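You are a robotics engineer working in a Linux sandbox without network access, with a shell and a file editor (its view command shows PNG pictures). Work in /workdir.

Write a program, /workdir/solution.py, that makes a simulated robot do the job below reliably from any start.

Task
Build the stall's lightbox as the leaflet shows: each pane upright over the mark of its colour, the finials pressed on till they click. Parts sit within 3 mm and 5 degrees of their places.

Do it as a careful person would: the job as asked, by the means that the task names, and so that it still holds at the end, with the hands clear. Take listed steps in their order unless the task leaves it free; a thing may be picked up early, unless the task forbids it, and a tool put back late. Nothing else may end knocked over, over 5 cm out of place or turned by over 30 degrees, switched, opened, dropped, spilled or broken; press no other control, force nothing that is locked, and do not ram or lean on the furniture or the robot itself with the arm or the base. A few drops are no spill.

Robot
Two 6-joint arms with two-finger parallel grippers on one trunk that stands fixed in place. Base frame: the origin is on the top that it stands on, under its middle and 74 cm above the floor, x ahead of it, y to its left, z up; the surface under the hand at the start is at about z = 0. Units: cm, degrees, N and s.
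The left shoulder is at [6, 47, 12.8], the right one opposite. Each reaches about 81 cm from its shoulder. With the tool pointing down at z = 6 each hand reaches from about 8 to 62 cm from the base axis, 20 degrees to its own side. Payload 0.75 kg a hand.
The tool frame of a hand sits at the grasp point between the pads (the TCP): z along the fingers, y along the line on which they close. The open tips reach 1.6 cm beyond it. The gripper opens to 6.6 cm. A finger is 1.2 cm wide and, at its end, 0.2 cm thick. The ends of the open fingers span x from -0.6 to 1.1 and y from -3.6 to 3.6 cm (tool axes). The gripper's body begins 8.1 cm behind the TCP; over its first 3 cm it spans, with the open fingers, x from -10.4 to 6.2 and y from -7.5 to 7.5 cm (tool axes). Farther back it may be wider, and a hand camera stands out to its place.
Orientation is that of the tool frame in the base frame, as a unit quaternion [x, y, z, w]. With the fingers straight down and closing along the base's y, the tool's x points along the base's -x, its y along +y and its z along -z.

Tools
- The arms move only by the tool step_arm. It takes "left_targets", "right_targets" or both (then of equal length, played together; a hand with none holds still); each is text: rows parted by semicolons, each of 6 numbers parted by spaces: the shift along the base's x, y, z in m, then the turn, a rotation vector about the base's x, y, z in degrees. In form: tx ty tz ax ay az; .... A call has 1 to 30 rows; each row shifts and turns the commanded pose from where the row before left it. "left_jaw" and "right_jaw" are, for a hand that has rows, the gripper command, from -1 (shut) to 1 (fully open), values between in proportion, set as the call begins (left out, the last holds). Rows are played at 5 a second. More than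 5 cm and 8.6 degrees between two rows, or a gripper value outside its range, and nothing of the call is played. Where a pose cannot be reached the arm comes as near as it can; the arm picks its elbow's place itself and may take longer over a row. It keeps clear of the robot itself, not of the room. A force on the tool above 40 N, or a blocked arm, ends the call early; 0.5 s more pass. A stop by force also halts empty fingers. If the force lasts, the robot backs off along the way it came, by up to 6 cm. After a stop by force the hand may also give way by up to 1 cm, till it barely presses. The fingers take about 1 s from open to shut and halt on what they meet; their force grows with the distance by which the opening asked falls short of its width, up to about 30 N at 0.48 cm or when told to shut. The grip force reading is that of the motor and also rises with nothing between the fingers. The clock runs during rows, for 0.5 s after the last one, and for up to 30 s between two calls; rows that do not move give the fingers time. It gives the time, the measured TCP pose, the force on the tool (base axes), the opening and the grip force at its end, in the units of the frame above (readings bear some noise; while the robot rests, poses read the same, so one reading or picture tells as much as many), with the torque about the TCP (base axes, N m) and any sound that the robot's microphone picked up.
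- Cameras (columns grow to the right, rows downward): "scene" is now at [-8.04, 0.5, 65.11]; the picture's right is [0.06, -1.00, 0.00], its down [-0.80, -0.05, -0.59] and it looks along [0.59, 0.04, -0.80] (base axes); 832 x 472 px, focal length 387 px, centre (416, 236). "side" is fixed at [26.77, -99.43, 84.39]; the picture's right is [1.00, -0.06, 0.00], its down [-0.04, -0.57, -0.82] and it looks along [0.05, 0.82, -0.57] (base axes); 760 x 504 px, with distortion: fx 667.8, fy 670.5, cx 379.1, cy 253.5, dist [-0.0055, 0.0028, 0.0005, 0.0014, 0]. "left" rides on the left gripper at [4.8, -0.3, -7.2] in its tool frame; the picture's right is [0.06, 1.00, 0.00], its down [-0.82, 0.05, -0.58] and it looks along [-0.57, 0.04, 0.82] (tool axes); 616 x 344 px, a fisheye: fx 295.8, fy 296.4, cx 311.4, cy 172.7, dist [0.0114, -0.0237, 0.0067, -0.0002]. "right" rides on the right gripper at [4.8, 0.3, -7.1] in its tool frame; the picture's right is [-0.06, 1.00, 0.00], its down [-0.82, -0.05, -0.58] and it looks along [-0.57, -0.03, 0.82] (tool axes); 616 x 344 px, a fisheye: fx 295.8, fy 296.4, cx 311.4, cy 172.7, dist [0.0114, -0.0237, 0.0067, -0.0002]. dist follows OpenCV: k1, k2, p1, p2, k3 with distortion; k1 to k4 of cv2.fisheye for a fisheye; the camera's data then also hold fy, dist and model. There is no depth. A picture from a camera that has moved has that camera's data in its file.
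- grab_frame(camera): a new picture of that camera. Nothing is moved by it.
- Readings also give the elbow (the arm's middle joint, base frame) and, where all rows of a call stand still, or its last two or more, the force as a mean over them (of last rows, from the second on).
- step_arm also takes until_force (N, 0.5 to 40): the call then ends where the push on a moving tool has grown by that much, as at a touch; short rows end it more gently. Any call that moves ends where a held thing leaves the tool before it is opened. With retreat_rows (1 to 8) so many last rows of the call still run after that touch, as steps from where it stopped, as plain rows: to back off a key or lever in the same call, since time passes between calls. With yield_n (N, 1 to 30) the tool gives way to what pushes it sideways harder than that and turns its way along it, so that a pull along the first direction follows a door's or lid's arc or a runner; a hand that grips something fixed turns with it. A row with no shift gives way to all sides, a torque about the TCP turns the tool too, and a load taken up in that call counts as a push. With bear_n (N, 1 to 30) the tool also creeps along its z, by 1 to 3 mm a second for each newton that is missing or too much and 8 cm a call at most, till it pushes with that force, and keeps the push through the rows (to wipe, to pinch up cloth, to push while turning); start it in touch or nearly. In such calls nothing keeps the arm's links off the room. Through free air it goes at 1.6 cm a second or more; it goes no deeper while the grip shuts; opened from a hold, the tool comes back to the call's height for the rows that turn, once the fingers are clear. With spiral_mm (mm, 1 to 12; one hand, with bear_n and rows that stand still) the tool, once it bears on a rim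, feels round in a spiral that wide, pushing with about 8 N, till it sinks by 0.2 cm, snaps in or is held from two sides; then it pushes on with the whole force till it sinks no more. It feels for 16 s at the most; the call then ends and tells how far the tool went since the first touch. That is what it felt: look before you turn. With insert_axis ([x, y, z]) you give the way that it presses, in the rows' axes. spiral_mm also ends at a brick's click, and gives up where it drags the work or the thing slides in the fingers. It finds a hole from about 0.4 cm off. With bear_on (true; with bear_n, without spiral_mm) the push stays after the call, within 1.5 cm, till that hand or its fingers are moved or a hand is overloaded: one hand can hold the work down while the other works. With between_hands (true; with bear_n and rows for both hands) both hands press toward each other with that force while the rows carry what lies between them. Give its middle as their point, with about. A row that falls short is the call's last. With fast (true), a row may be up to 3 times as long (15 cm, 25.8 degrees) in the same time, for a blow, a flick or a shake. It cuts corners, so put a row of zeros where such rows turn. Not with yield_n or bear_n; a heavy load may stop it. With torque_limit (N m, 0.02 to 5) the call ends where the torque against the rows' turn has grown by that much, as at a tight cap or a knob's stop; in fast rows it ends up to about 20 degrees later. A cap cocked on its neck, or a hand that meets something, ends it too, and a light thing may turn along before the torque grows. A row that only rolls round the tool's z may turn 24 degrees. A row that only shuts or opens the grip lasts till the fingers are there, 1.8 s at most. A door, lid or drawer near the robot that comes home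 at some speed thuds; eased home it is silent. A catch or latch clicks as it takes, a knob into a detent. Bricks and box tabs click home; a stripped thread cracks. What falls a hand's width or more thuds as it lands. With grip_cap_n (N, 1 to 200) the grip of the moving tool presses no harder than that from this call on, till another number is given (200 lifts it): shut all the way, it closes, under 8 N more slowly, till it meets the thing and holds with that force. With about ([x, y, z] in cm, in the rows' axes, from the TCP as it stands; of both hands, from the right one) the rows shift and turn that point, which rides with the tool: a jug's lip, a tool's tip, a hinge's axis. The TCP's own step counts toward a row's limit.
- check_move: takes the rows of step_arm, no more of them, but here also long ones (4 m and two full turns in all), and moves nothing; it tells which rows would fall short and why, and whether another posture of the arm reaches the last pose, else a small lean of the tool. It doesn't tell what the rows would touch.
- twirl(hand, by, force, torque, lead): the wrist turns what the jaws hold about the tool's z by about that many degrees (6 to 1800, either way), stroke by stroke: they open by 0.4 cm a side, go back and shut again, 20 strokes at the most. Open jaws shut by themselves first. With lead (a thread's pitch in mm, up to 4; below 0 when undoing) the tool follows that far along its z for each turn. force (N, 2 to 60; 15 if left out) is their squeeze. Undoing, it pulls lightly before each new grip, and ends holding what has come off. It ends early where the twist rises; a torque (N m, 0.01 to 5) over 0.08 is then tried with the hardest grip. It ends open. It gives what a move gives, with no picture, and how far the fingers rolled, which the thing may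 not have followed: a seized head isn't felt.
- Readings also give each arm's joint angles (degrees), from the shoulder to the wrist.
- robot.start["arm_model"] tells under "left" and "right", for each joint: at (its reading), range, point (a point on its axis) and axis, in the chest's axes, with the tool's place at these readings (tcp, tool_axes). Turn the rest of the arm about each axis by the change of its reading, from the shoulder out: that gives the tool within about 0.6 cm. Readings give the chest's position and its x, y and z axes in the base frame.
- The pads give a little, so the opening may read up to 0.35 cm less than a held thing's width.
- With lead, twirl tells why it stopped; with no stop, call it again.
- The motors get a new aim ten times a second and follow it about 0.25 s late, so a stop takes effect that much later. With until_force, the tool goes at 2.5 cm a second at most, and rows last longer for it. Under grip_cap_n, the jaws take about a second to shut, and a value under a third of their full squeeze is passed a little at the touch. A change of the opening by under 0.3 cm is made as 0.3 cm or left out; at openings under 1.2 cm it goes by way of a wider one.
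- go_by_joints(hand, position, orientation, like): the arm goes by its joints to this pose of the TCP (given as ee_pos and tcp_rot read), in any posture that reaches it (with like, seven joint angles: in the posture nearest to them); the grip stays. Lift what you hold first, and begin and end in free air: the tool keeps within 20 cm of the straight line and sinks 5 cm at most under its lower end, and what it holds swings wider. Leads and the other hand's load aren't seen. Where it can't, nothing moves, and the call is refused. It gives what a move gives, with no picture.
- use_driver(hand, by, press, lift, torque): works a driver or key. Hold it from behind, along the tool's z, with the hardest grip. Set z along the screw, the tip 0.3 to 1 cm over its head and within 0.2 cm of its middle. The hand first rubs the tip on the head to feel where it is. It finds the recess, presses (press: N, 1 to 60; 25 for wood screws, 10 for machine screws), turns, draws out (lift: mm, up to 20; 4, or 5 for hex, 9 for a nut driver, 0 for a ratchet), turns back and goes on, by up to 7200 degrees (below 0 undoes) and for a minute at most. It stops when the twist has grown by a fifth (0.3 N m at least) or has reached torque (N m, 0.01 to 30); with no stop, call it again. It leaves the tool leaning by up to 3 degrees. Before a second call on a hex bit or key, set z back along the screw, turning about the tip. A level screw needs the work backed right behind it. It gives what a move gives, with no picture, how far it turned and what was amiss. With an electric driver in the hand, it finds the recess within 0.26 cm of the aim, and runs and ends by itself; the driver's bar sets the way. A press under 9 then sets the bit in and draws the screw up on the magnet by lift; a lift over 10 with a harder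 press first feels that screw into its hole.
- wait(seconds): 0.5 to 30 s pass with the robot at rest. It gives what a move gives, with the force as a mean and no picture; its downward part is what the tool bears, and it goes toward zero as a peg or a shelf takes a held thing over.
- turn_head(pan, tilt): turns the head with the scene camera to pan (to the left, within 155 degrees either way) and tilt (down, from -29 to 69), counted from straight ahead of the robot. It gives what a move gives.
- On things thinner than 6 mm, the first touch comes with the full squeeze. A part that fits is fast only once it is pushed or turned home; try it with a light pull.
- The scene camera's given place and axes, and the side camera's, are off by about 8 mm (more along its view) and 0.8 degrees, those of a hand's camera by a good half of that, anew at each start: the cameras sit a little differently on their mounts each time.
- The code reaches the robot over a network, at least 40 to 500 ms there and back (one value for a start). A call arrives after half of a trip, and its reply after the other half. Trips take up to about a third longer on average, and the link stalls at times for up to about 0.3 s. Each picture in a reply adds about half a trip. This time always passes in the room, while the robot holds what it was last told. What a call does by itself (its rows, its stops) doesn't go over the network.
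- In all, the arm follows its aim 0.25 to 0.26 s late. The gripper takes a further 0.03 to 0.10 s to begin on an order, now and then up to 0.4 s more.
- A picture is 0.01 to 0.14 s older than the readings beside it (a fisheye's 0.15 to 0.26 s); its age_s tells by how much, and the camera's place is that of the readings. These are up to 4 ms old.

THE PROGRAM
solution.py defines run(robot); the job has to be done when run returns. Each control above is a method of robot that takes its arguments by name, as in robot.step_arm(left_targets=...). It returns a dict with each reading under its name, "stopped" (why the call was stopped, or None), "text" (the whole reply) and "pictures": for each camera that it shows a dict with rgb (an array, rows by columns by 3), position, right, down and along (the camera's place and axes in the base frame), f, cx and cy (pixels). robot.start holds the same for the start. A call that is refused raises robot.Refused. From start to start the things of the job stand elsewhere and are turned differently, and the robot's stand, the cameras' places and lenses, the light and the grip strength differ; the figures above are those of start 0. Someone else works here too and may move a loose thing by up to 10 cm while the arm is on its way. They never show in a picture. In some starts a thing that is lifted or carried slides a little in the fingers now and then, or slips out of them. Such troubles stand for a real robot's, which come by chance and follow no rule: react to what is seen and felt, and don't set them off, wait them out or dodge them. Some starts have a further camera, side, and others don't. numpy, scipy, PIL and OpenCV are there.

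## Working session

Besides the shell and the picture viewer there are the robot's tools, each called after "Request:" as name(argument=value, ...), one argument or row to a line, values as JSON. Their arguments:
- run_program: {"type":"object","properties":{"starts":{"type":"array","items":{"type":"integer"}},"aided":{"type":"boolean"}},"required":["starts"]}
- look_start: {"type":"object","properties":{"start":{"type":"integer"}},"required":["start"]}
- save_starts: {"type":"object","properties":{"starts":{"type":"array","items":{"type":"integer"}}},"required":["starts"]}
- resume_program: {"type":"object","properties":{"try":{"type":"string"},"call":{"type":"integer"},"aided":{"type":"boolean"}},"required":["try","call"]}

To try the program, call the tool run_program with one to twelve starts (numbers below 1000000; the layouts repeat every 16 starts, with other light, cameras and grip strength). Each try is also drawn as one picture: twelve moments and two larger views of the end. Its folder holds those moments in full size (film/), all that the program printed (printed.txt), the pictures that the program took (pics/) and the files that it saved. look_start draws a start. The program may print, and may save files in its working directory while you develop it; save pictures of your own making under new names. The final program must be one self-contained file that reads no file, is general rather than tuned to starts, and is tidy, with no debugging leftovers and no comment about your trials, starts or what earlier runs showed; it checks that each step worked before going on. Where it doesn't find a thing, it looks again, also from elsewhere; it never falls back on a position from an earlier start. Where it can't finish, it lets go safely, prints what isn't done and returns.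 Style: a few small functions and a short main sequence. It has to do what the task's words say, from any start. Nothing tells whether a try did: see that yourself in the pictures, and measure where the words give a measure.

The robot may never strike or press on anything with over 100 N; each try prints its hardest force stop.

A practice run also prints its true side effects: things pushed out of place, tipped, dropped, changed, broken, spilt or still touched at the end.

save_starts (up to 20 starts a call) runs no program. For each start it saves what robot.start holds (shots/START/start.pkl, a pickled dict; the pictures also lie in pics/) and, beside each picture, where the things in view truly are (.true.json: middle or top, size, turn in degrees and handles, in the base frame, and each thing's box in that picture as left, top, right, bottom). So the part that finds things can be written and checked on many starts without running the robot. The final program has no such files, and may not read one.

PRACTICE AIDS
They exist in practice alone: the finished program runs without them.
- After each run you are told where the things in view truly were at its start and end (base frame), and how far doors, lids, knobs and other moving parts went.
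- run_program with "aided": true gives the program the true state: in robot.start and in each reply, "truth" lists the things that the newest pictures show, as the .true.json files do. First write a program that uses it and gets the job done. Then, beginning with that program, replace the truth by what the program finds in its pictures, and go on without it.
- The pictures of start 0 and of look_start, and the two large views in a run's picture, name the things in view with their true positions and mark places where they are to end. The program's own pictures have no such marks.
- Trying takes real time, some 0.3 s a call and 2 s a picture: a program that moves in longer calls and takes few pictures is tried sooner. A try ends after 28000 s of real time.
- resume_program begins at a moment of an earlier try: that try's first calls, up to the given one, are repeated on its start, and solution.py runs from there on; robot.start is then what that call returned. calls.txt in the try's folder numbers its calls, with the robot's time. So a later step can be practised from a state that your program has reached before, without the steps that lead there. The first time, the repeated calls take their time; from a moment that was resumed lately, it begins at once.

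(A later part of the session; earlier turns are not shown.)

```bash
cd /workdir; cat src/f_survey.py; cat src/g_plan.py
```

```text
# ---------------------------------------------------------------- finding things

def patches(view, paint, z, step=0.25, extent=(30, 60)):
    """Connected patches of a paint, as seen on level z: an array of x and y for each, largest first."""
    cells = grid(step, *extent, 0) + [0, 0, z]
    pixels = view.pixels(cells)
    mask = (sample(view.painted(paint), pixels) > 0.5) & view.frames(pixels)
    count, labels = cv2.connectedComponents(np.uint8(mask).reshape(2 * int(extent[0] / step) + 1, -1))
    return sorted((cells[labels.ravel() == k, :2] for k in range(1, count)), key=len, reverse=True)


def square_pose(patch):
    """Pose of the smallest rectangle round a patch, turned by at most 45 degrees."""
    centre, _, yaw = cv2.minAreaRect(np.float32(patch))
    return shift(*centre) @ turn(2, (yaw + 45) % 90 - 45)


def find_plinth(bench):
    """Sets the plinth's frame from a scene picture; False if that does not show it."""
    view = bench.overview()
    view.pose, view.spread = shift(-35) @ view.pose, FIXED
    candidates = []
    for patch in patches(view, 'red', PLINTH_TOP)[:5]:
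        plinth = Plinth()
        plinth.pose, plinth.spread = square_pose(patch), np.r_[2, 2, 2, 0.01, 0.01, 5]
        search([view], plinth, [], np.vstack([np.diag([1.2, 1.2, 0, 0, 0, 2]), np.r_[1.5 * view.pose[:3, 2], 0, 0, 0]]), (0.5, 0.3, 0.25))
        adjust([view], [plinth], reaches=(3, 2))
        candidates.append(plinth)
    best = max(candidates, key=lambda p: p.support, default=None)
    if best is None or best.fit < 0.4:
        return False
    bench.head = inv(best.pose) @ shift(-35)
    # What lifts the plinth off the table is the camera's error along its view, which the arms do not share.
    for arm in bench.arms:
        arm.base = inv(shift(*-view.pose[:3, 2] * best.pose[2, 3] / view.pose[2, 2]) @ best.pose) @ shift(-35)
    return True


def sight_plinth(bench, view):
    """Keeps a camera pose that was fitted to the plinth, for the calibration of its arm."""
    if bench.plinth.support > 60 and bench.plinth.fit > 0.6:
        view.arm.sightings.append((view.arm.q, view.pose, view.doubt))
        calibrate(view.arm)
        return True
    return False


def sight_fingers(arm, view):
    own = copy.copy(view)
    own.pose, own.spread, own.balls, own.fingers = np.eye(4), FIXED, np.zeros((0, 4)), 0 * view.fingers
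    tips = Fingertips(inv(arm.nominal_mount), arm.gap)
    search([own], tips, [], np.diag([0.5, 0.5, 1, 0, 0, 0]), (0.3, 0.2, 0.12))
    adjust([own], [tips], reaches=(8, 4, 2))
    if tips.fit > 0.7:
        arm.finger_sightings = [(tips.pose, tips.doubt)]


def calibrate_on_plinth(bench, arm):
    """Shows the plinth to the arm's camera from postures that differ widely, and returns these views."""
    options = bench.viewpoints(arm, (0, 0, PLINTH_TOP), (26, 29, 32), (45, 55, 65, 75), 14)
    options = options[bench.room(arm, options, FLOOR, balls=bench.body(arm.partner)) > 5]
    been, views = [arm.aim], []
    for _ in range(8):
        apart = cdist(options * [2, 1, 1, 1, 1, 1], np.array(been) * [2, 1, 1, 1, 1, 1])
        been.append(options[(np.minimum(apart.min(1), 70) - 0.3 * apart[:, -1]).argmax() if been[1:] else apart.argmin()])
        bench.travel(arm, been[-1])
        view = bench.look(arm)
        seems = Plinth()
        search([view], seems, [], np.diag([1.5, 1.5, 0, 0, 0, 2]), (0.5, 0.4, 0.3))
        view.pose, view.spread = inv(seems.pose) @ view.pose, np.r_[1, 1, 1, 3, 3, 3]
        adjust([view], [bench.plinth], reaches=(8, 5, 3, 2))
        sight_fingers(arm, view)
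        if sight_plinth(bench, view):
            views.append(view)
        if len(views) >= 4 and arm.finger_sightings:
            return views
    raise Trouble('the %s camera could not be calibrated' % arm.name)


def tour(bench):
    """Pictures of all the room in which parts may lie."""
    views = []
    for side in (1, -1):
        for x, y, z, slant in ((-13, 10, 1, 0.3), (-12, 27, 1, 0.3), (3, 28, 2, 0.2), (4, 26, 7, 0.9)):
            direction = np.array([-slant, 0, 1]) + bench.random.normal(0, 0.1, 3)
            views += bench.inspect(grid(4, 8, 12, 0) + [x, side * y, z], direction, (27, 32))
    for arm in bench.arms:
        bench.park(arm)
    return views + [bench.overview()]


def retrace(bench):
    """Pictures of where the parts that were lost were last seen, and of the ground there."""
    views = []
    for part, aside in itertools.product(bench.lost, (-0.5, 0.5)):
        below = grid(4, 8, 8, 0) + part.middle * [1, 1, 0] + 2 * Z
        views += bench.inspect(np.vstack([below, cuboid(part.boxes()[0])]), np.array([-0.4, aside, 1]), (25, 30))
    return views


def read_marks(views):
    """The colour of the mark on each side of the plinth."""
    seen = []
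    for Q in QUARTERS:
        points = apply(Q, grid(1, 0, 2, 0) + [6.59, 0, PLINTH_TOP])
        seen.append(np.median(np.vstack([sample(v.rgb, v.pixels(points))[v.shows(points)] for v in views]), axis=0))
    return min(itertools.permutations(COLOURS),
               key=lambda order: norm(np.diff(np.log(np.divide(seen, [PAINTS[colour][1][2] for colour in order])))))


# Points in a part that show one paint from most sides; the first is looked for first.
SIGNS = {
    'roof': [((0, 0, 4.2), 'brass')] + [((x, y, 0.6), 'red') for x in (-6.6, 0, 6.6) for y in (-6.6, 6.6)],
    'pane': [((0, y, z), None) for z in (11.9, 7, 2.6) for y in (-4.6, 4.6)],
    'post': [((x, x, z), 'wood') for z in (8, 4, 13) for x in (-0.5, 0.5)] + [((0, 0, 15), 'brass')],
    'candle': [((0, 0, 5.5), 'flame')],
    'finial': [((0, 0, 1.2), 'brass')],
}
# Points beside a part that do not show that paint.
BESIDE = {
    'roof': [(x, y, 0.6) for x, y in ((-9, 0), (9, 0), (0, -9), (0, 9))],
    'pane': [(0, y, z) for y, z in ((-6, 11), (6, 11), (-6, 5), (6, 5), (-3, 13.7), (3, 13.7))],
    'post': [(x, y, 8) for x, y in ((-2, 0), (2, 0), (0, -2), (0, 2))],
    'candle': [(x, y, 5.5) for x, y in ((-1.5, 0), (1.5, 0), (0, -1.5), (0, 1.5))],
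    'finial': [(0, -2, 1.2), (0, 2, 1.2), (0, 0, -1), (0, 0, 3.4)],
}
KIT = [('roof', None, 1)] + [('pane', colour, 1) for colour in COLOURS] + [('post', None, 4), ('finial', None, 4), ('candle', None, 1)]
SURE, LIKELY = 0.78, 0.6


def merit(part):
    return (part.standing + part.fit / 2) * min(1, part.support / (20 if part.kind == 'finial' else 45))


def lying(kind):
    return shift(z=WIDTH[kind] / 2) @ turn(1, 90)


def ground(points, others):
    """The height of the table, the board, the plinth or the lightbox's roof at each point."""
    slabs = FLOOR + [box for other in others if other.placed for box in other.boxes() if box[1][0] > 7]
    return np.max([(np.abs(points - T[:3, 3]) < half)[:, :2].all(1) * (T[2, 3] + half[2]) for T, half in slabs], axis=0)


def paint_at(views, points, paint):
    """How well the views that frame each point agree that it has this paint."""
    total, count = 0, 2
    for view in views:
        pixels = view.pixels(points)
        weight = view.frames(pixels)
        total, count = total + weight * sample(view.painted(paint, 1.5), pixels), count + weight
    return total / count


def sharpest(views, points, boxes, count=5):
    """The views that show these points largest."""
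    size = [view.shows(points, boxes).mean() * view.focal[0] / norm(points.mean(0) - view.eye) for view in views]
    return [views[k] for k in np.argsort(size)[::-1][:count] if size[k] > 0]


def without(view, boxes):
    """The view with these boxes masked out."""
    view = copy.copy(view)
    view.fingers = view.fingers.copy()
    for T, half in boxes:
        corners = cuboid((T, half + 0.3))
        if angle(corners - view.eye, view.pose[:3, 2]).max() < 75:
            cv2.fillConvexPoly(view.fingers, cv2.convexHull(np.int32(view.pixels(corners))), 1)
    return view


def hunches(views, kind, colour, others):
    """Where the paint suggests such a part: for each of the likeliest spots, the poses that it may have there."""
    signs = [(np.array(point, float), paint or colour) for point, paint in SIGNS[kind]]
    cells, poses = grid(0.5, 32, 52, 0) - 11 * X, []
    cells = cells[box_distance(cells + 2 * Z, FURNITURE[1:]).min(1) > 0.5]
    cells[:, 2] = ground(cells, others)
    taken = [box for other in others for box in other.boxes()]
    views = [without(view, taken) for view in views]
    for attitude in [np.eye(4)] + [lying(kind)] * (kind not in ('roof', 'pane')):
        anchor = apply(attitude, signs[0][0])
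        spots = cells[box_distance(cells + anchor[2] * Z, taken).min(1) > 0.4]
        spots = spots[np.argsort(-paint_at(views, spots + anchor[2] * Z, signs[0][1]))[:800]]
        yaws = np.arange(0, 360, 15.0 if signs[1:] else 30.0 if attitude[2, 2] < 0.5 else 360)
        poses.append((nudge(np.c_[spots, 0 * spots])[:, None] @ turn(2, yaws) @ shift(*-anchor[:2]) @ attitude).reshape(-1, 4, 4))
    poses = np.vstack(poses)
    score = np.mean([paint_at(views, apply(poses, [point])[:, 0], paint) for point, paint in signs], axis=0)
    score -= 0.7 * np.mean([paint_at(views, apply(poses, [point])[:, 0], signs[len(signs) // 2][1]) for point in BESIDE[kind]], axis=0)
    middles = apply(poses, [np.mean([point for point, _ in signs], axis=0)])[:, 0]
    score[box_distance(middles * [1, 1, 0] + 2 * Z, FURNITURE[1:]).min(1) < 1] = 0
    for _ in range(6):
        best = score.argmax()
        if score[best] < 0.05:
            return
        yield poses[best]
        score[norm(middles - middles[best], axis=1) < 1.8] = 0


def rim(inset):
    """Points round a pane, so far inside its edges, counted from its middle."""
    points = grid(0.5, 0, 1, 1)
    return points[np.abs(points).max(1) == 1] * (np.array(PANE_SIZE) / 2 - inset)


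def fallen_panes(views, colour):
    """Poses in which the paint suggests that a pane lies or leans, at whatever slant."""
    cells, random = grid(1, 32, 52, 3) + [-11, 0, 3.5], np.random.default_rng(0)
    paint = paint_at(views, cells, colour)
    for _ in range(3):
        best = cells[np.argsort(-paint)[:300]]
        apart = cdist(best, best)
        spot = np.median(best[apart[(apart < 8).sum(1).argmax()] < 12], axis=0)
        paint[norm(cells - spot, axis=1) < 9] = 0
        near = sharpest(views, spot + grid(5, 5, 5, 0), [], 8)
        poses = nudge(np.c_[random.normal(spot, 2, (8000, 3)), Rotation.random(8000, random).as_rotvec(degrees=True)])
        for size in 0.8 ** np.arange(12) if near else ():
            poses[:, 2, 3] -= np.minimum(apply(poses, rim(0))[..., 2].min(1), 0)
            inside, outside = (paint_at(near, apply(poses, rim(inset)), colour).mean(1) for inset in (0.3 + size, -0.3 - size))
            poses = poses[np.argsort(outside - inside)[:int(4 + 200 * size)]]
            poses = np.vstack([poses, random.choice(poses, 2000) @ nudge(random.normal(0, size, (2000, 6)) * [1, 1, 1, 10, 10, 10])])
        yield poses[0] @ inv(PANE_MIDDLE)


def variants(kind, pose, others):
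    """Poses that are easily taken for this one."""
    if kind in ('roof', 'pane'):
        return [pose]
    if kind == 'post':
        return pose @ turn(2, np.arange(-30, 60, 15.0))
    sign = np.array(SIGNS[kind][0][0], float)
    spot = apply(pose, sign)[None] * [1, 1, 0]
    spot = shift(*spot[0, :2], ground(spot, others)[0])
    lies = turn(2, np.arange(0, 360, 30.0)) @ shift(-sign[2]) @ lying(kind)
    return spot @ np.vstack([lies, [np.eye(4)]])


def swings(part, sizes):
    """Shifts of these sizes along x, y and z, and turns round them about the part's middle."""
    lever = part.pose[:3, 3] - part.middle
    return np.block([[np.eye(3), np.zeros((3, 3))], [np.cross(np.radians(np.eye(3)), lever), np.eye(3)]]) * np.c_[sizes]


def pin_down(views, kind, colour, pose, others):
    """The part that fits the views best near this pose; `standing` tells how well it stands out."""
    trials = [Part(kind, T, colour) for T in variants(kind, pose, others)]
    corners = np.vstack([cuboid(box) for box in trials[-1].boxes()])
    views = sharpest(views, corners, [box for other in others for box in other.boxes()])
    shifts = nudge(np.pad(grid(0.25, 1, 1, 0), ((0, 0), (0, 3))))
    for part in trials:
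        scores = contrast(views, part, others, shifts @ part.pose, 0.3)
        part.pose, part.standing = shifts[scores.argmax()] @ part.pose, scores.max()
    trials = sorted(trials, key=lambda part: -part.standing)[:3]
    for part in trials:
        rise, tilt = (0.4, 4) if part.fallen else {'candle': (0.2, 7), 'roof': (0.2, 3)}.get(kind, (0.06, 3))
        part.spread = np.r_[0.4, 0.4, rise, tilt, tilt, 10]
        search(views, part, others, swings(part, part.spread), (0.5, 0.3, 0.2))
        adjust([copy.copy(view) for view in views], [part], others, (4, 2))
        part.standing = contrast(views, part, others, part.pose[None], 0.3)[0]
    return max(trials, key=merit)


def find(bench, views, kind, colour):
    """The likeliest part of this kind that is not yet known, or None."""
    others = bench.others(None)
    found = [pin_down(views, kind, colour, part.pose, others) for part in bench.lost if (part.kind, part.colour) == (kind, colour)]
    for pose in itertools.chain(hunches(views, kind, colour, others), fallen_panes(views, colour) if colour else ()):
        part = pin_down(views, kind, colour, pose, others)
        if box_distance(part.middle, [box for other in others for box in other.boxes()]).min() > 0.15:
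            found.append(part)
            if merit(part) > SURE:
                break
    return max(found, key=merit, default=None)


def stripes(view, post, others):
    """For each face of a post: 1 if the view shows a groove on it, as a brass or a dark band, -1 if it is plain, else 0."""
    verdicts, boxes = np.zeros(4), [box for other in others for box in other.boxes()]
    heights = np.arange(3.5, 14, 0.5)
    spine = apply(post.pose, np.outer(heights, Z))
    if norm(spine.mean(0) - view.eye) > 32 or view.shows(spine, boxes).mean() < 0.3:
        return verdicts
    seems = Part('post', post.pose)
    search([view], seems, others, np.diag([0.3, 0.3, 0, 0, 0, 0]), (0.4, 0.25))
    for k, face in enumerate(seems.pose @ QUARTERS):
        points = apply(face, [[0.8, y, z] for z in heights for y in np.linspace(-0.6, 0.6, 9)])
        rows = view.shows(points, boxes).reshape(-1, 9).all(1)
        if abs(heading(apply(inv(face), view.eye))) < 42 and rows.sum() > 4:
            rgb = np.log(sample(view.rgb, view.pixels(points)).reshape(-1, 9, 3)[rows] + 0.02)
            across = np.median([rgb[..., 2] - rgb[..., 0], rgb[..., 0]], axis=1)
            dips = np.minimum(across[:, :3].max(1), across[:, -3:].max(1)) - across[:, 3:6].min(1)
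            verdicts[k] = 1 * (dips > [0.6, 1.2]).any() - 1 * (np.ptp(across[:, 1:-1], axis=1).max() < 0.3)
    return verdicts


def grooved(views, post, others):
    """For each face of a post: 1 if the views tell that it has a groove, -1 if the face opposite has, else 0."""
    votes = sum((stripes(view, post, others) for view in views), np.zeros(4))
< truncated lines 300-311 >
...       post.pose = post.pose @ QUARTERS[(verdicts + np.roll(verdicts, -1)).argmax()]
            post.examined = True
            return
        faces = (post.pose @ QUARTERS)[verdicts == 0]
        in_sight = faces[:, :3, 0] @ unit(np.array([-20, 0, 40]) - post.pose[:3, 3])
        face = faces[np.argmax(in_sight + attempt * bench.random.random(len(faces)))]
        aside = 0.25 * np.sign(face[0, 1]) * (-1) ** (attempt + 1)
        views += bench.inspect(apply(face, grid(1, 0, 0, 4) + [1, 0, 10]), face[:3, :3] @ [1, aside, 0.8], (17, 21, 25))
    raise Trouble('the grooves of a post cannot be made out')


def caption(views, pose, others):
    """How much darker a pane with this pose is where its caption belongs than in the plain strip over that."""
    strips = apply(pose @ np.array([shift(z=2.1), shift(z=3.2)]), grid(0.2, 0, 2, 0.3))
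    boxes = [box for other in others for box in other.boxes()]
    return sum(np.diff(np.log(sample(view.rgb, view.pixels(strips)).mean((1, 2)) + 0.02))[0]
               * view.shows(np.vstack(strips), boxes).all() for view in views)


def find_foot(bench, views, pane):
    """Takes a close look at a fallen pane, and turns its frame so that its caption is at its foot."""
    corners, others, normal = cuboid(pane.boxes()[0]), bench.others(pane), pane.pose[:3, 0] * np.sign(pane.pose[2, 0])
    for aside in (-0.6, 0.6):
        views += bench.inspect(corners, normal + [-0.4, aside, 0.5], (19, 23, 27))
    seems = pin_down(views, 'pane', pane.colour, pane.pose, others)
    pose = seems.pose if merit(seems) > LIKELY else pane.pose
    near = sharpest(views, corners, [box for other in others for box in other.boxes()])
    pane.pose = max(pose, pose @ shift(z=PANE_SIZE[2]) @ turn(0, 180), key=lambda T: caption(near, T, others))
    pane.examined = True


def take_stock(bench):
    """Looks for the parts whose whereabouts are not known."""
    def missing():
        return [(kind, colour) for kind, colour, count in KIT
                for _ in range(count - sum((part.kind, part.colour) == (kind, colour) for part in bench.parts))]

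    views = []
    for look_round, enough in ((retrace, SURE), (tour, LIKELY)):
        views += look_round(bench) if missing() else []
        for kind, colour in missing() if views else []:
            part = find(bench, views, kind, colour)
            if part and merit(part) < SURE:
                views += bench.inspect(cuboid(part.boxes()[0]), np.array([-0.7, 0, 1]), (24, 29))
                part = find(bench, views, kind, colour)
            if part and merit(part) > enough:
                bench.parts.append(part)
    if missing():
        raise Trouble('the %s cannot be found' % Part(missing()[0][0], None, missing()[0][1]))
    bench.lost = []
    if bench.fixtures[0] is UNKNOWN:
        bench.fixtures = [box for part in bench.parts for box in part.holder()]
    for post in [part for part in bench.parts if part.kind == 'post' and not part.examined]:
        find_grooves(bench, views, post)
    for pane in [part for part in bench.parts if part.fallen and not part.examined and not any(arm.held for arm in bench.arms)]:
        find_foot(bench, views, pane)


# ---------------------------------------------------------------- choosing a hand and a grasp

def grasps(points, azimuths, tilts, depth, cost, skews=(0,)):
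    """Tool poses in a part's frame that pinch it at these points, and what it costs to place it so.

    A skewed grasp serves only to move a part that lies in a tight spot.
    """
    rows = list(itertools.product(points, skews, azimuths, tilts))
    return (np.array([shift(*p) @ turn(0, s) @ turn(2, a) @ turn(1, t) @ DOWN @ shift(-PAD, 0, -depth) for p, s, a, t in rows]),
            np.array([np.inf if s else cost(p, abs(t)) for p, s, _, t in rows]))


def up_to(limit):
    return range(-limit, limit + 1, 10)


ROUND = range(0, 360, 20)
GRASPS = {
    'candle': grasps([(0, 0, 3)], ROUND, up_to(70), 0.3, lambda p, t: t / 40),
    'post': grasps([(0, 0, z) for z in (5, 7, 9, 11, 13)], range(0, 360, 90), up_to(90), 0.3, lambda p, t: p[2] / 8 + t / 80),
    'pane': grasps([(0, y, z) for y in (-3.2, -1.6, 0, 1.6, 3.2) for z in (8.5, 10, 11.3)], (90, 270), up_to(80), 0.2,
                   lambda p, t: abs(p[1]) / 5 + t / 60 + ((p[2] - 8.5) / 2.5) ** 2),
    'roof': grasps([(0, 0, 4.3)], ROUND, up_to(40), 0.6, lambda p, t: t / 20),
    'finial': grasps([(0, 0, 1.2)], (0, 180), up_to(140), 1.1, lambda p, t: abs(t - 50) / 40 + max(t - 70, 0) ** 2 / 250,
                     (0, -25, 25, 90)),
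}
ASTRIDE, STRADDLE = grasps([(0, 0, 2.3)], ROUND, up_to(30), 1.65, lambda p, t: t / 15), 0.8
# For each kind: the opening to reach for it, the turns that leave it the same,
# and how far over its joint it arrives.
OPENING = {'candle': 6.2, 'post': 3.4, 'pane': 2.2, 'roof': 4.6, 'finial': 3.2}
SYMMETRY = {'candle': ROUND, 'post': (0,), 'pane': (0, 180), 'roof': range(0, 360, 90), 'finial': ROUND}
HOVER = {'candle': 1.5, 'post': 1.5, 'pane': PIN + 1, 'roof': 1.5, 'finial': 1.5}
BACK, LIFT, LET_GO = shift(z=-6), shift(z=3.5), 1.4
DETOUR = 1.5

# A place for a part: `entry` is how far over it the part first meets what takes it.
Place = collections.namedtuple('Place', 'kind colour pose entry')
# `early` is how far over the goal a pane is let go, to slide down its grooves. Without a place, the
# part is only set down at the goal, or held. With `giver`, a grasp and a pose, the other hand brings it first.
Plan = collections.namedtuple('Plan', 'cost arm part grasp place goal early giver', defaults=(0, None))
NO_PLAN = Plan(np.inf, *[None] * 5)


def rate(bench, arm, part, stations, gaps):
    """The cost of each row of tool poses that one arm is to pass through; infinite where it cannot."""
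    q = arm.posture(np.stack(stations, 1))
    spare = slack(q).min(1)
    cost = np.where((spare > 2.5) & (np.abs(np.diff(q, axis=1)).max((1, 2)) < 45), 4 / spare, np.inf)
    boxes, tightest = bench.obstacles(part), np.full(len(q), 9.0)
    for k, gap in enumerate(gaps):
        good = np.flatnonzero(np.isfinite(cost))
        if len(good):
            floor, room = (bench.room(arm, q[good, k], some, gap, margin=0.6) for some in (FLOOR, boxes[len(FLOOR):]))
            cost[good[(room <= 0) | (floor < -0.1)]] = np.inf
            tightest[good] = np.minimum(tightest[good], np.abs(room))
    return cost + 1 / (tightest + 0.4)


def rate_picks(bench, arm, part, poses, grasp, opening=None):
    """The cost of each grasp with which the arm may take the part at each of these poses: (poses, grasps).

    A grasp costs more for being like one that has failed.
    """
    clear = (box_distance(apply(grasp, HAND_BALLS[:, :3]), BLOCKS[part.kind]).min(2) - HAND_BALLS[:, 3]).min(1) > 0.5
    at = (np.array(poses)[:, None] @ grasp).reshape(-1, 4, 4)
    cost = rate(bench, arm, part, [at, at @ BACK, LIFT @ at], (opening or OPENING[part.kind], OPEN, WIDTH[part.kind]))
    for snag in bench.snags:
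        alike = (at[:, :3, 1] @ snag[:3, 1]) ** 8 * np.maximum(at[:, :3, 2] @ snag[:3, 2], 0) ** 4
        cost += DETOUR * alike * (norm(at[:, :3, 3] - snag[:3, 3], axis=1) < 3)
    return np.where(clear, cost.reshape(len(poses), -1), np.inf)


def holds(bench, arm, part):
    """The grasps with which the arm has the part or may take it, and what each costs."""
    if arm.held:
        return inv(arm.grip)[None], np.zeros(1)
    grasp, cost = GRASPS[part.kind]
    return grasp, rate_picks(bench, arm, part, [part.pose], grasp)[0] + np.isinf(cost) + (np.inf if arm.partner.held else 0)


def placings(bench, arm, part, places, grasp, cost):
    """For each grasp, the best plan to bring the part, held so, into one of the places."""
    width, options, costs = WIDTH[part.kind], [], []
    for place in places:
        for spin, early in itertools.product(SYMMETRY[part.kind], (0, 1, 2, 3) if part.kind == 'pane' else (0,)):
            at = place.pose @ turn(2, spin) @ grasp
            heights = (place.entry + HOVER[part.kind], early, (place.entry + early) / 2)
            costs.append(cost + early / 2 + rate(bench, arm, part, [shift(z=z) @ at for z in heights] + [shift(z=early) @ at @ BACK],
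                                                 (width, width + LET_GO, width, width + LET_GO)))
            options.append((place, place.pose @ turn(2, spin), early))
    return [Plan(c.min(), arm, part, G, *options[c.argmin()]) for G, c in zip(grasp, np.transpose(costs))]


def cheapest(plans, count):
    return sorted(plans, key=lambda plan: plan.cost)[:count]


def pair_costs(part, grasp, endings):
    """The cost of each plan if its hand is to take the part from one that has each grasp: (grasps, plans)."""
    balls = hand_balls(OPENING[part.kind])
    takers = apply(np.array([plan.grasp for plan in endings]), balls[:, :3])[:, None]
    apart = np.array([(norm(giver[:, None] - takers, axis=3) - balls[:, 3] - balls[:, 3:]).min((1, 2))
                      for giver in apply(grasp, balls[:, :3])])
    return np.where(apart > 1, 1 / np.maximum(apart, 1), np.inf) + [plan.cost + DETOUR for plan in endings]


def handover(bench, part, grasp, pick_costs, endings):
    """The best plan in which one hand takes the part and passes it to the hand of these plans."""
    taker, middle, best = endings[0].arm, BLOCKS[part.kind][0][0], NO_PLAN
    leans = range(-120, 121, 40) if part.fallen else (-40, 0, 40)
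    meetings = np.array([shift(x, y, z) @ turn(2, yaw) @ turn(0, lean) @ inv(middle) for x in (-16, -8) for y in (-12, 0, 12)
                         for z in (20, 28) for yaw in range(0, 360, 30) for lean in leans])
    meetings = meetings[box_distance(apply(meetings, part.balls(np.eye(4))[:, :3]), bench.obstacles(part)).min((1, 2)) > 4]
    picks = np.argsort(pick_costs)[:150]
    grasp, endings = grasp[picks], cheapest(endings, 4500 // len(picks))
    costs = pick_costs[picks, None] + pair_costs(part, grasp, endings)
    for k, e in zip(*np.unravel_index(np.argsort(costs, axis=None)[:min(25, np.isfinite(costs).sum())], costs.shape)):
        hands = ((taker.partner, meetings @ grasp[k]), (taker, meetings @ endings[e].grasp))
        total = costs[k, e] + sum(rate(bench, arm, part, [at, at @ BACK], (OPEN, OPEN)) - 0.3 for arm, at in hands)
        for m in np.argsort(total)[:5]:
            q = [arm.posture(np.array([at[m], at[m] @ BACK])) for arm, at in hands]
            if total[m] < best.cost and bench.apart(taker.partner, *q, OPENING[part.kind]) > 0.8:
                best = endings[e]._replace(cost=total[m], part=part, giver=(grasp[k], meetings[m]))
    return best


def lendings(part, endings):
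    """Plans in which the other hand only holds the part, so that it can be taken back for one of these plans."""
    grasp = GRASPS[part.kind][0]
    costs = pair_costs(part, grasp, cheapest(endings, 30)).min(1)
    return [Plan(cost, endings[0].arm.partner, part, G, None, None) for G, cost in zip(grasp, costs)]


def free_spots(bench, part, attitude):
    """Poses on the board in which the part, in this attitude, is well clear of everything."""
    spots = np.array([shift(x, y, BOARD_TOP) @ turn(2, yaw) @ attitude
                      for x in (-13, -6, 1) for y in range(-24, 25, 6) for yaw in range(0, 360, 30)])
    balls = part.balls(np.eye(4))
    room = box_distance(apply(spots, balls[:, :3]), bench.obstacles(part)[len(FLOOR):]).min(2) - balls[:, 3]
    return spots[room.min(1) > 2.5]


def set_down(bench, part, starts, endings):
    """The best plan to set the part down on a free spot from which it can be placed."""
    attitude = np.eye(4) if part.origin[2, 2] > 0.7 and part.kind not in HOLDERS else lying(part.kind)
    spots, best = free_spots(bench, part, attitude), NO_PLAN

    def costs_there(arm, grasp, cost):
        """The cheapest of these grasps that come from above at the spots, and what they cost at each."""
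        cost = np.where((attitude @ grasp)[:, 2, 2] < -0.4, cost, np.inf)
        few = np.argsort(cost)[:max(1, min(12, np.isfinite(cost).sum()))]
        return grasp[few], cost[few] + rate_picks(bench, arm, part, spots, grasp[few])

    if len(spots):
        onward = np.min([costs_there(arm, GRASPS[part.kind][0], [plan.cost for plan in endings[arm]])[1].min(1)
                         for arm in bench.arms], axis=0)
        for arm in bench.arms:
            grasp, cost = costs_there(arm, *starts[arm])
            total = cost + onward[:, None] + DETOUR
            s, g = np.unravel_index(total.argmin(), total.shape)
            if total[s, g] < best.cost:
                best = Plan(total[s, g], arm, part, grasp[g], None, spots[s])
    return best


def next_parts(bench, places):
    """The parts that may go next: one that is in a hand or stands in the way at a place, or else any that fits."""
    fitting = [part for part in bench.loose() if any((place.kind, place.colour) == (part.kind, part.colour) for place in places)]
    astray = [part for part in fitting if norm(part.middle[:2]) < 10 and part.middle[2] > PLINTH_TOP]
    return [arm.held for arm in bench.arms if arm.held] or astray or fitting


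def choose(bench, places):
    """The best plan that takes a part to one of these places, or nearer to it."""
    options, cases, known = [NO_PLAN], [], {}
    for part in next_parts(bench, places):
        own = [place for place in places if place.colour == part.colour]
        if part.colour not in known:
            known[part.colour] = {arm: placings(bench, arm, part, own, *GRASPS[part.kind]) for arm in bench.arms}
        starts, endings = {arm: holds(bench, arm, part) for arm in bench.arms}, known[part.colour]
        cases.append((part, starts, endings))
        for arm, (grasp, cost) in starts.items():
            plans = placings(bench, arm, part, own, grasp, cost) if arm.held else endings[arm]
            # A grip with which the part has failed to go in is less and less worth keeping.
            doubt = DETOUR * max(part.tries - 1, 0) ** 2 * bool(arm.held)
            options += [plan._replace(cost=plan.cost + extra + doubt, part=part) for plan, extra in zip(plans, cost)]
    for part, starts, endings in cases:
        if min(plan.cost for plan in options) > min(plan.cost for arm in bench.arms for plan in endings[arm]) + DETOUR + 1:
            if part.kind in HOLDERS:
                options += [handover(bench, part, *starts[arm.partner], endings[arm]) for arm in bench.arms]
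                options += [handover(bench, part, *starts[arm], lendings(part, endings[arm])) for arm in bench.arms if arm.held]
            if part.kind not in HOLDERS or part.kind == 'post' and np.isinf([plan.cost for plan in options]).all():
                options.append(set_down(bench, part, starts, endings))
    best = min(options, key=lambda plan: plan.cost)
    if not np.isfinite(best.cost):
        if not any(arm.held for arm in bench.arms):
            bench.lose(cases[0][0], 'cannot be taken')
        raise Trouble('no hand can bring the %s to its place' % cases[0][0])
    return best
```

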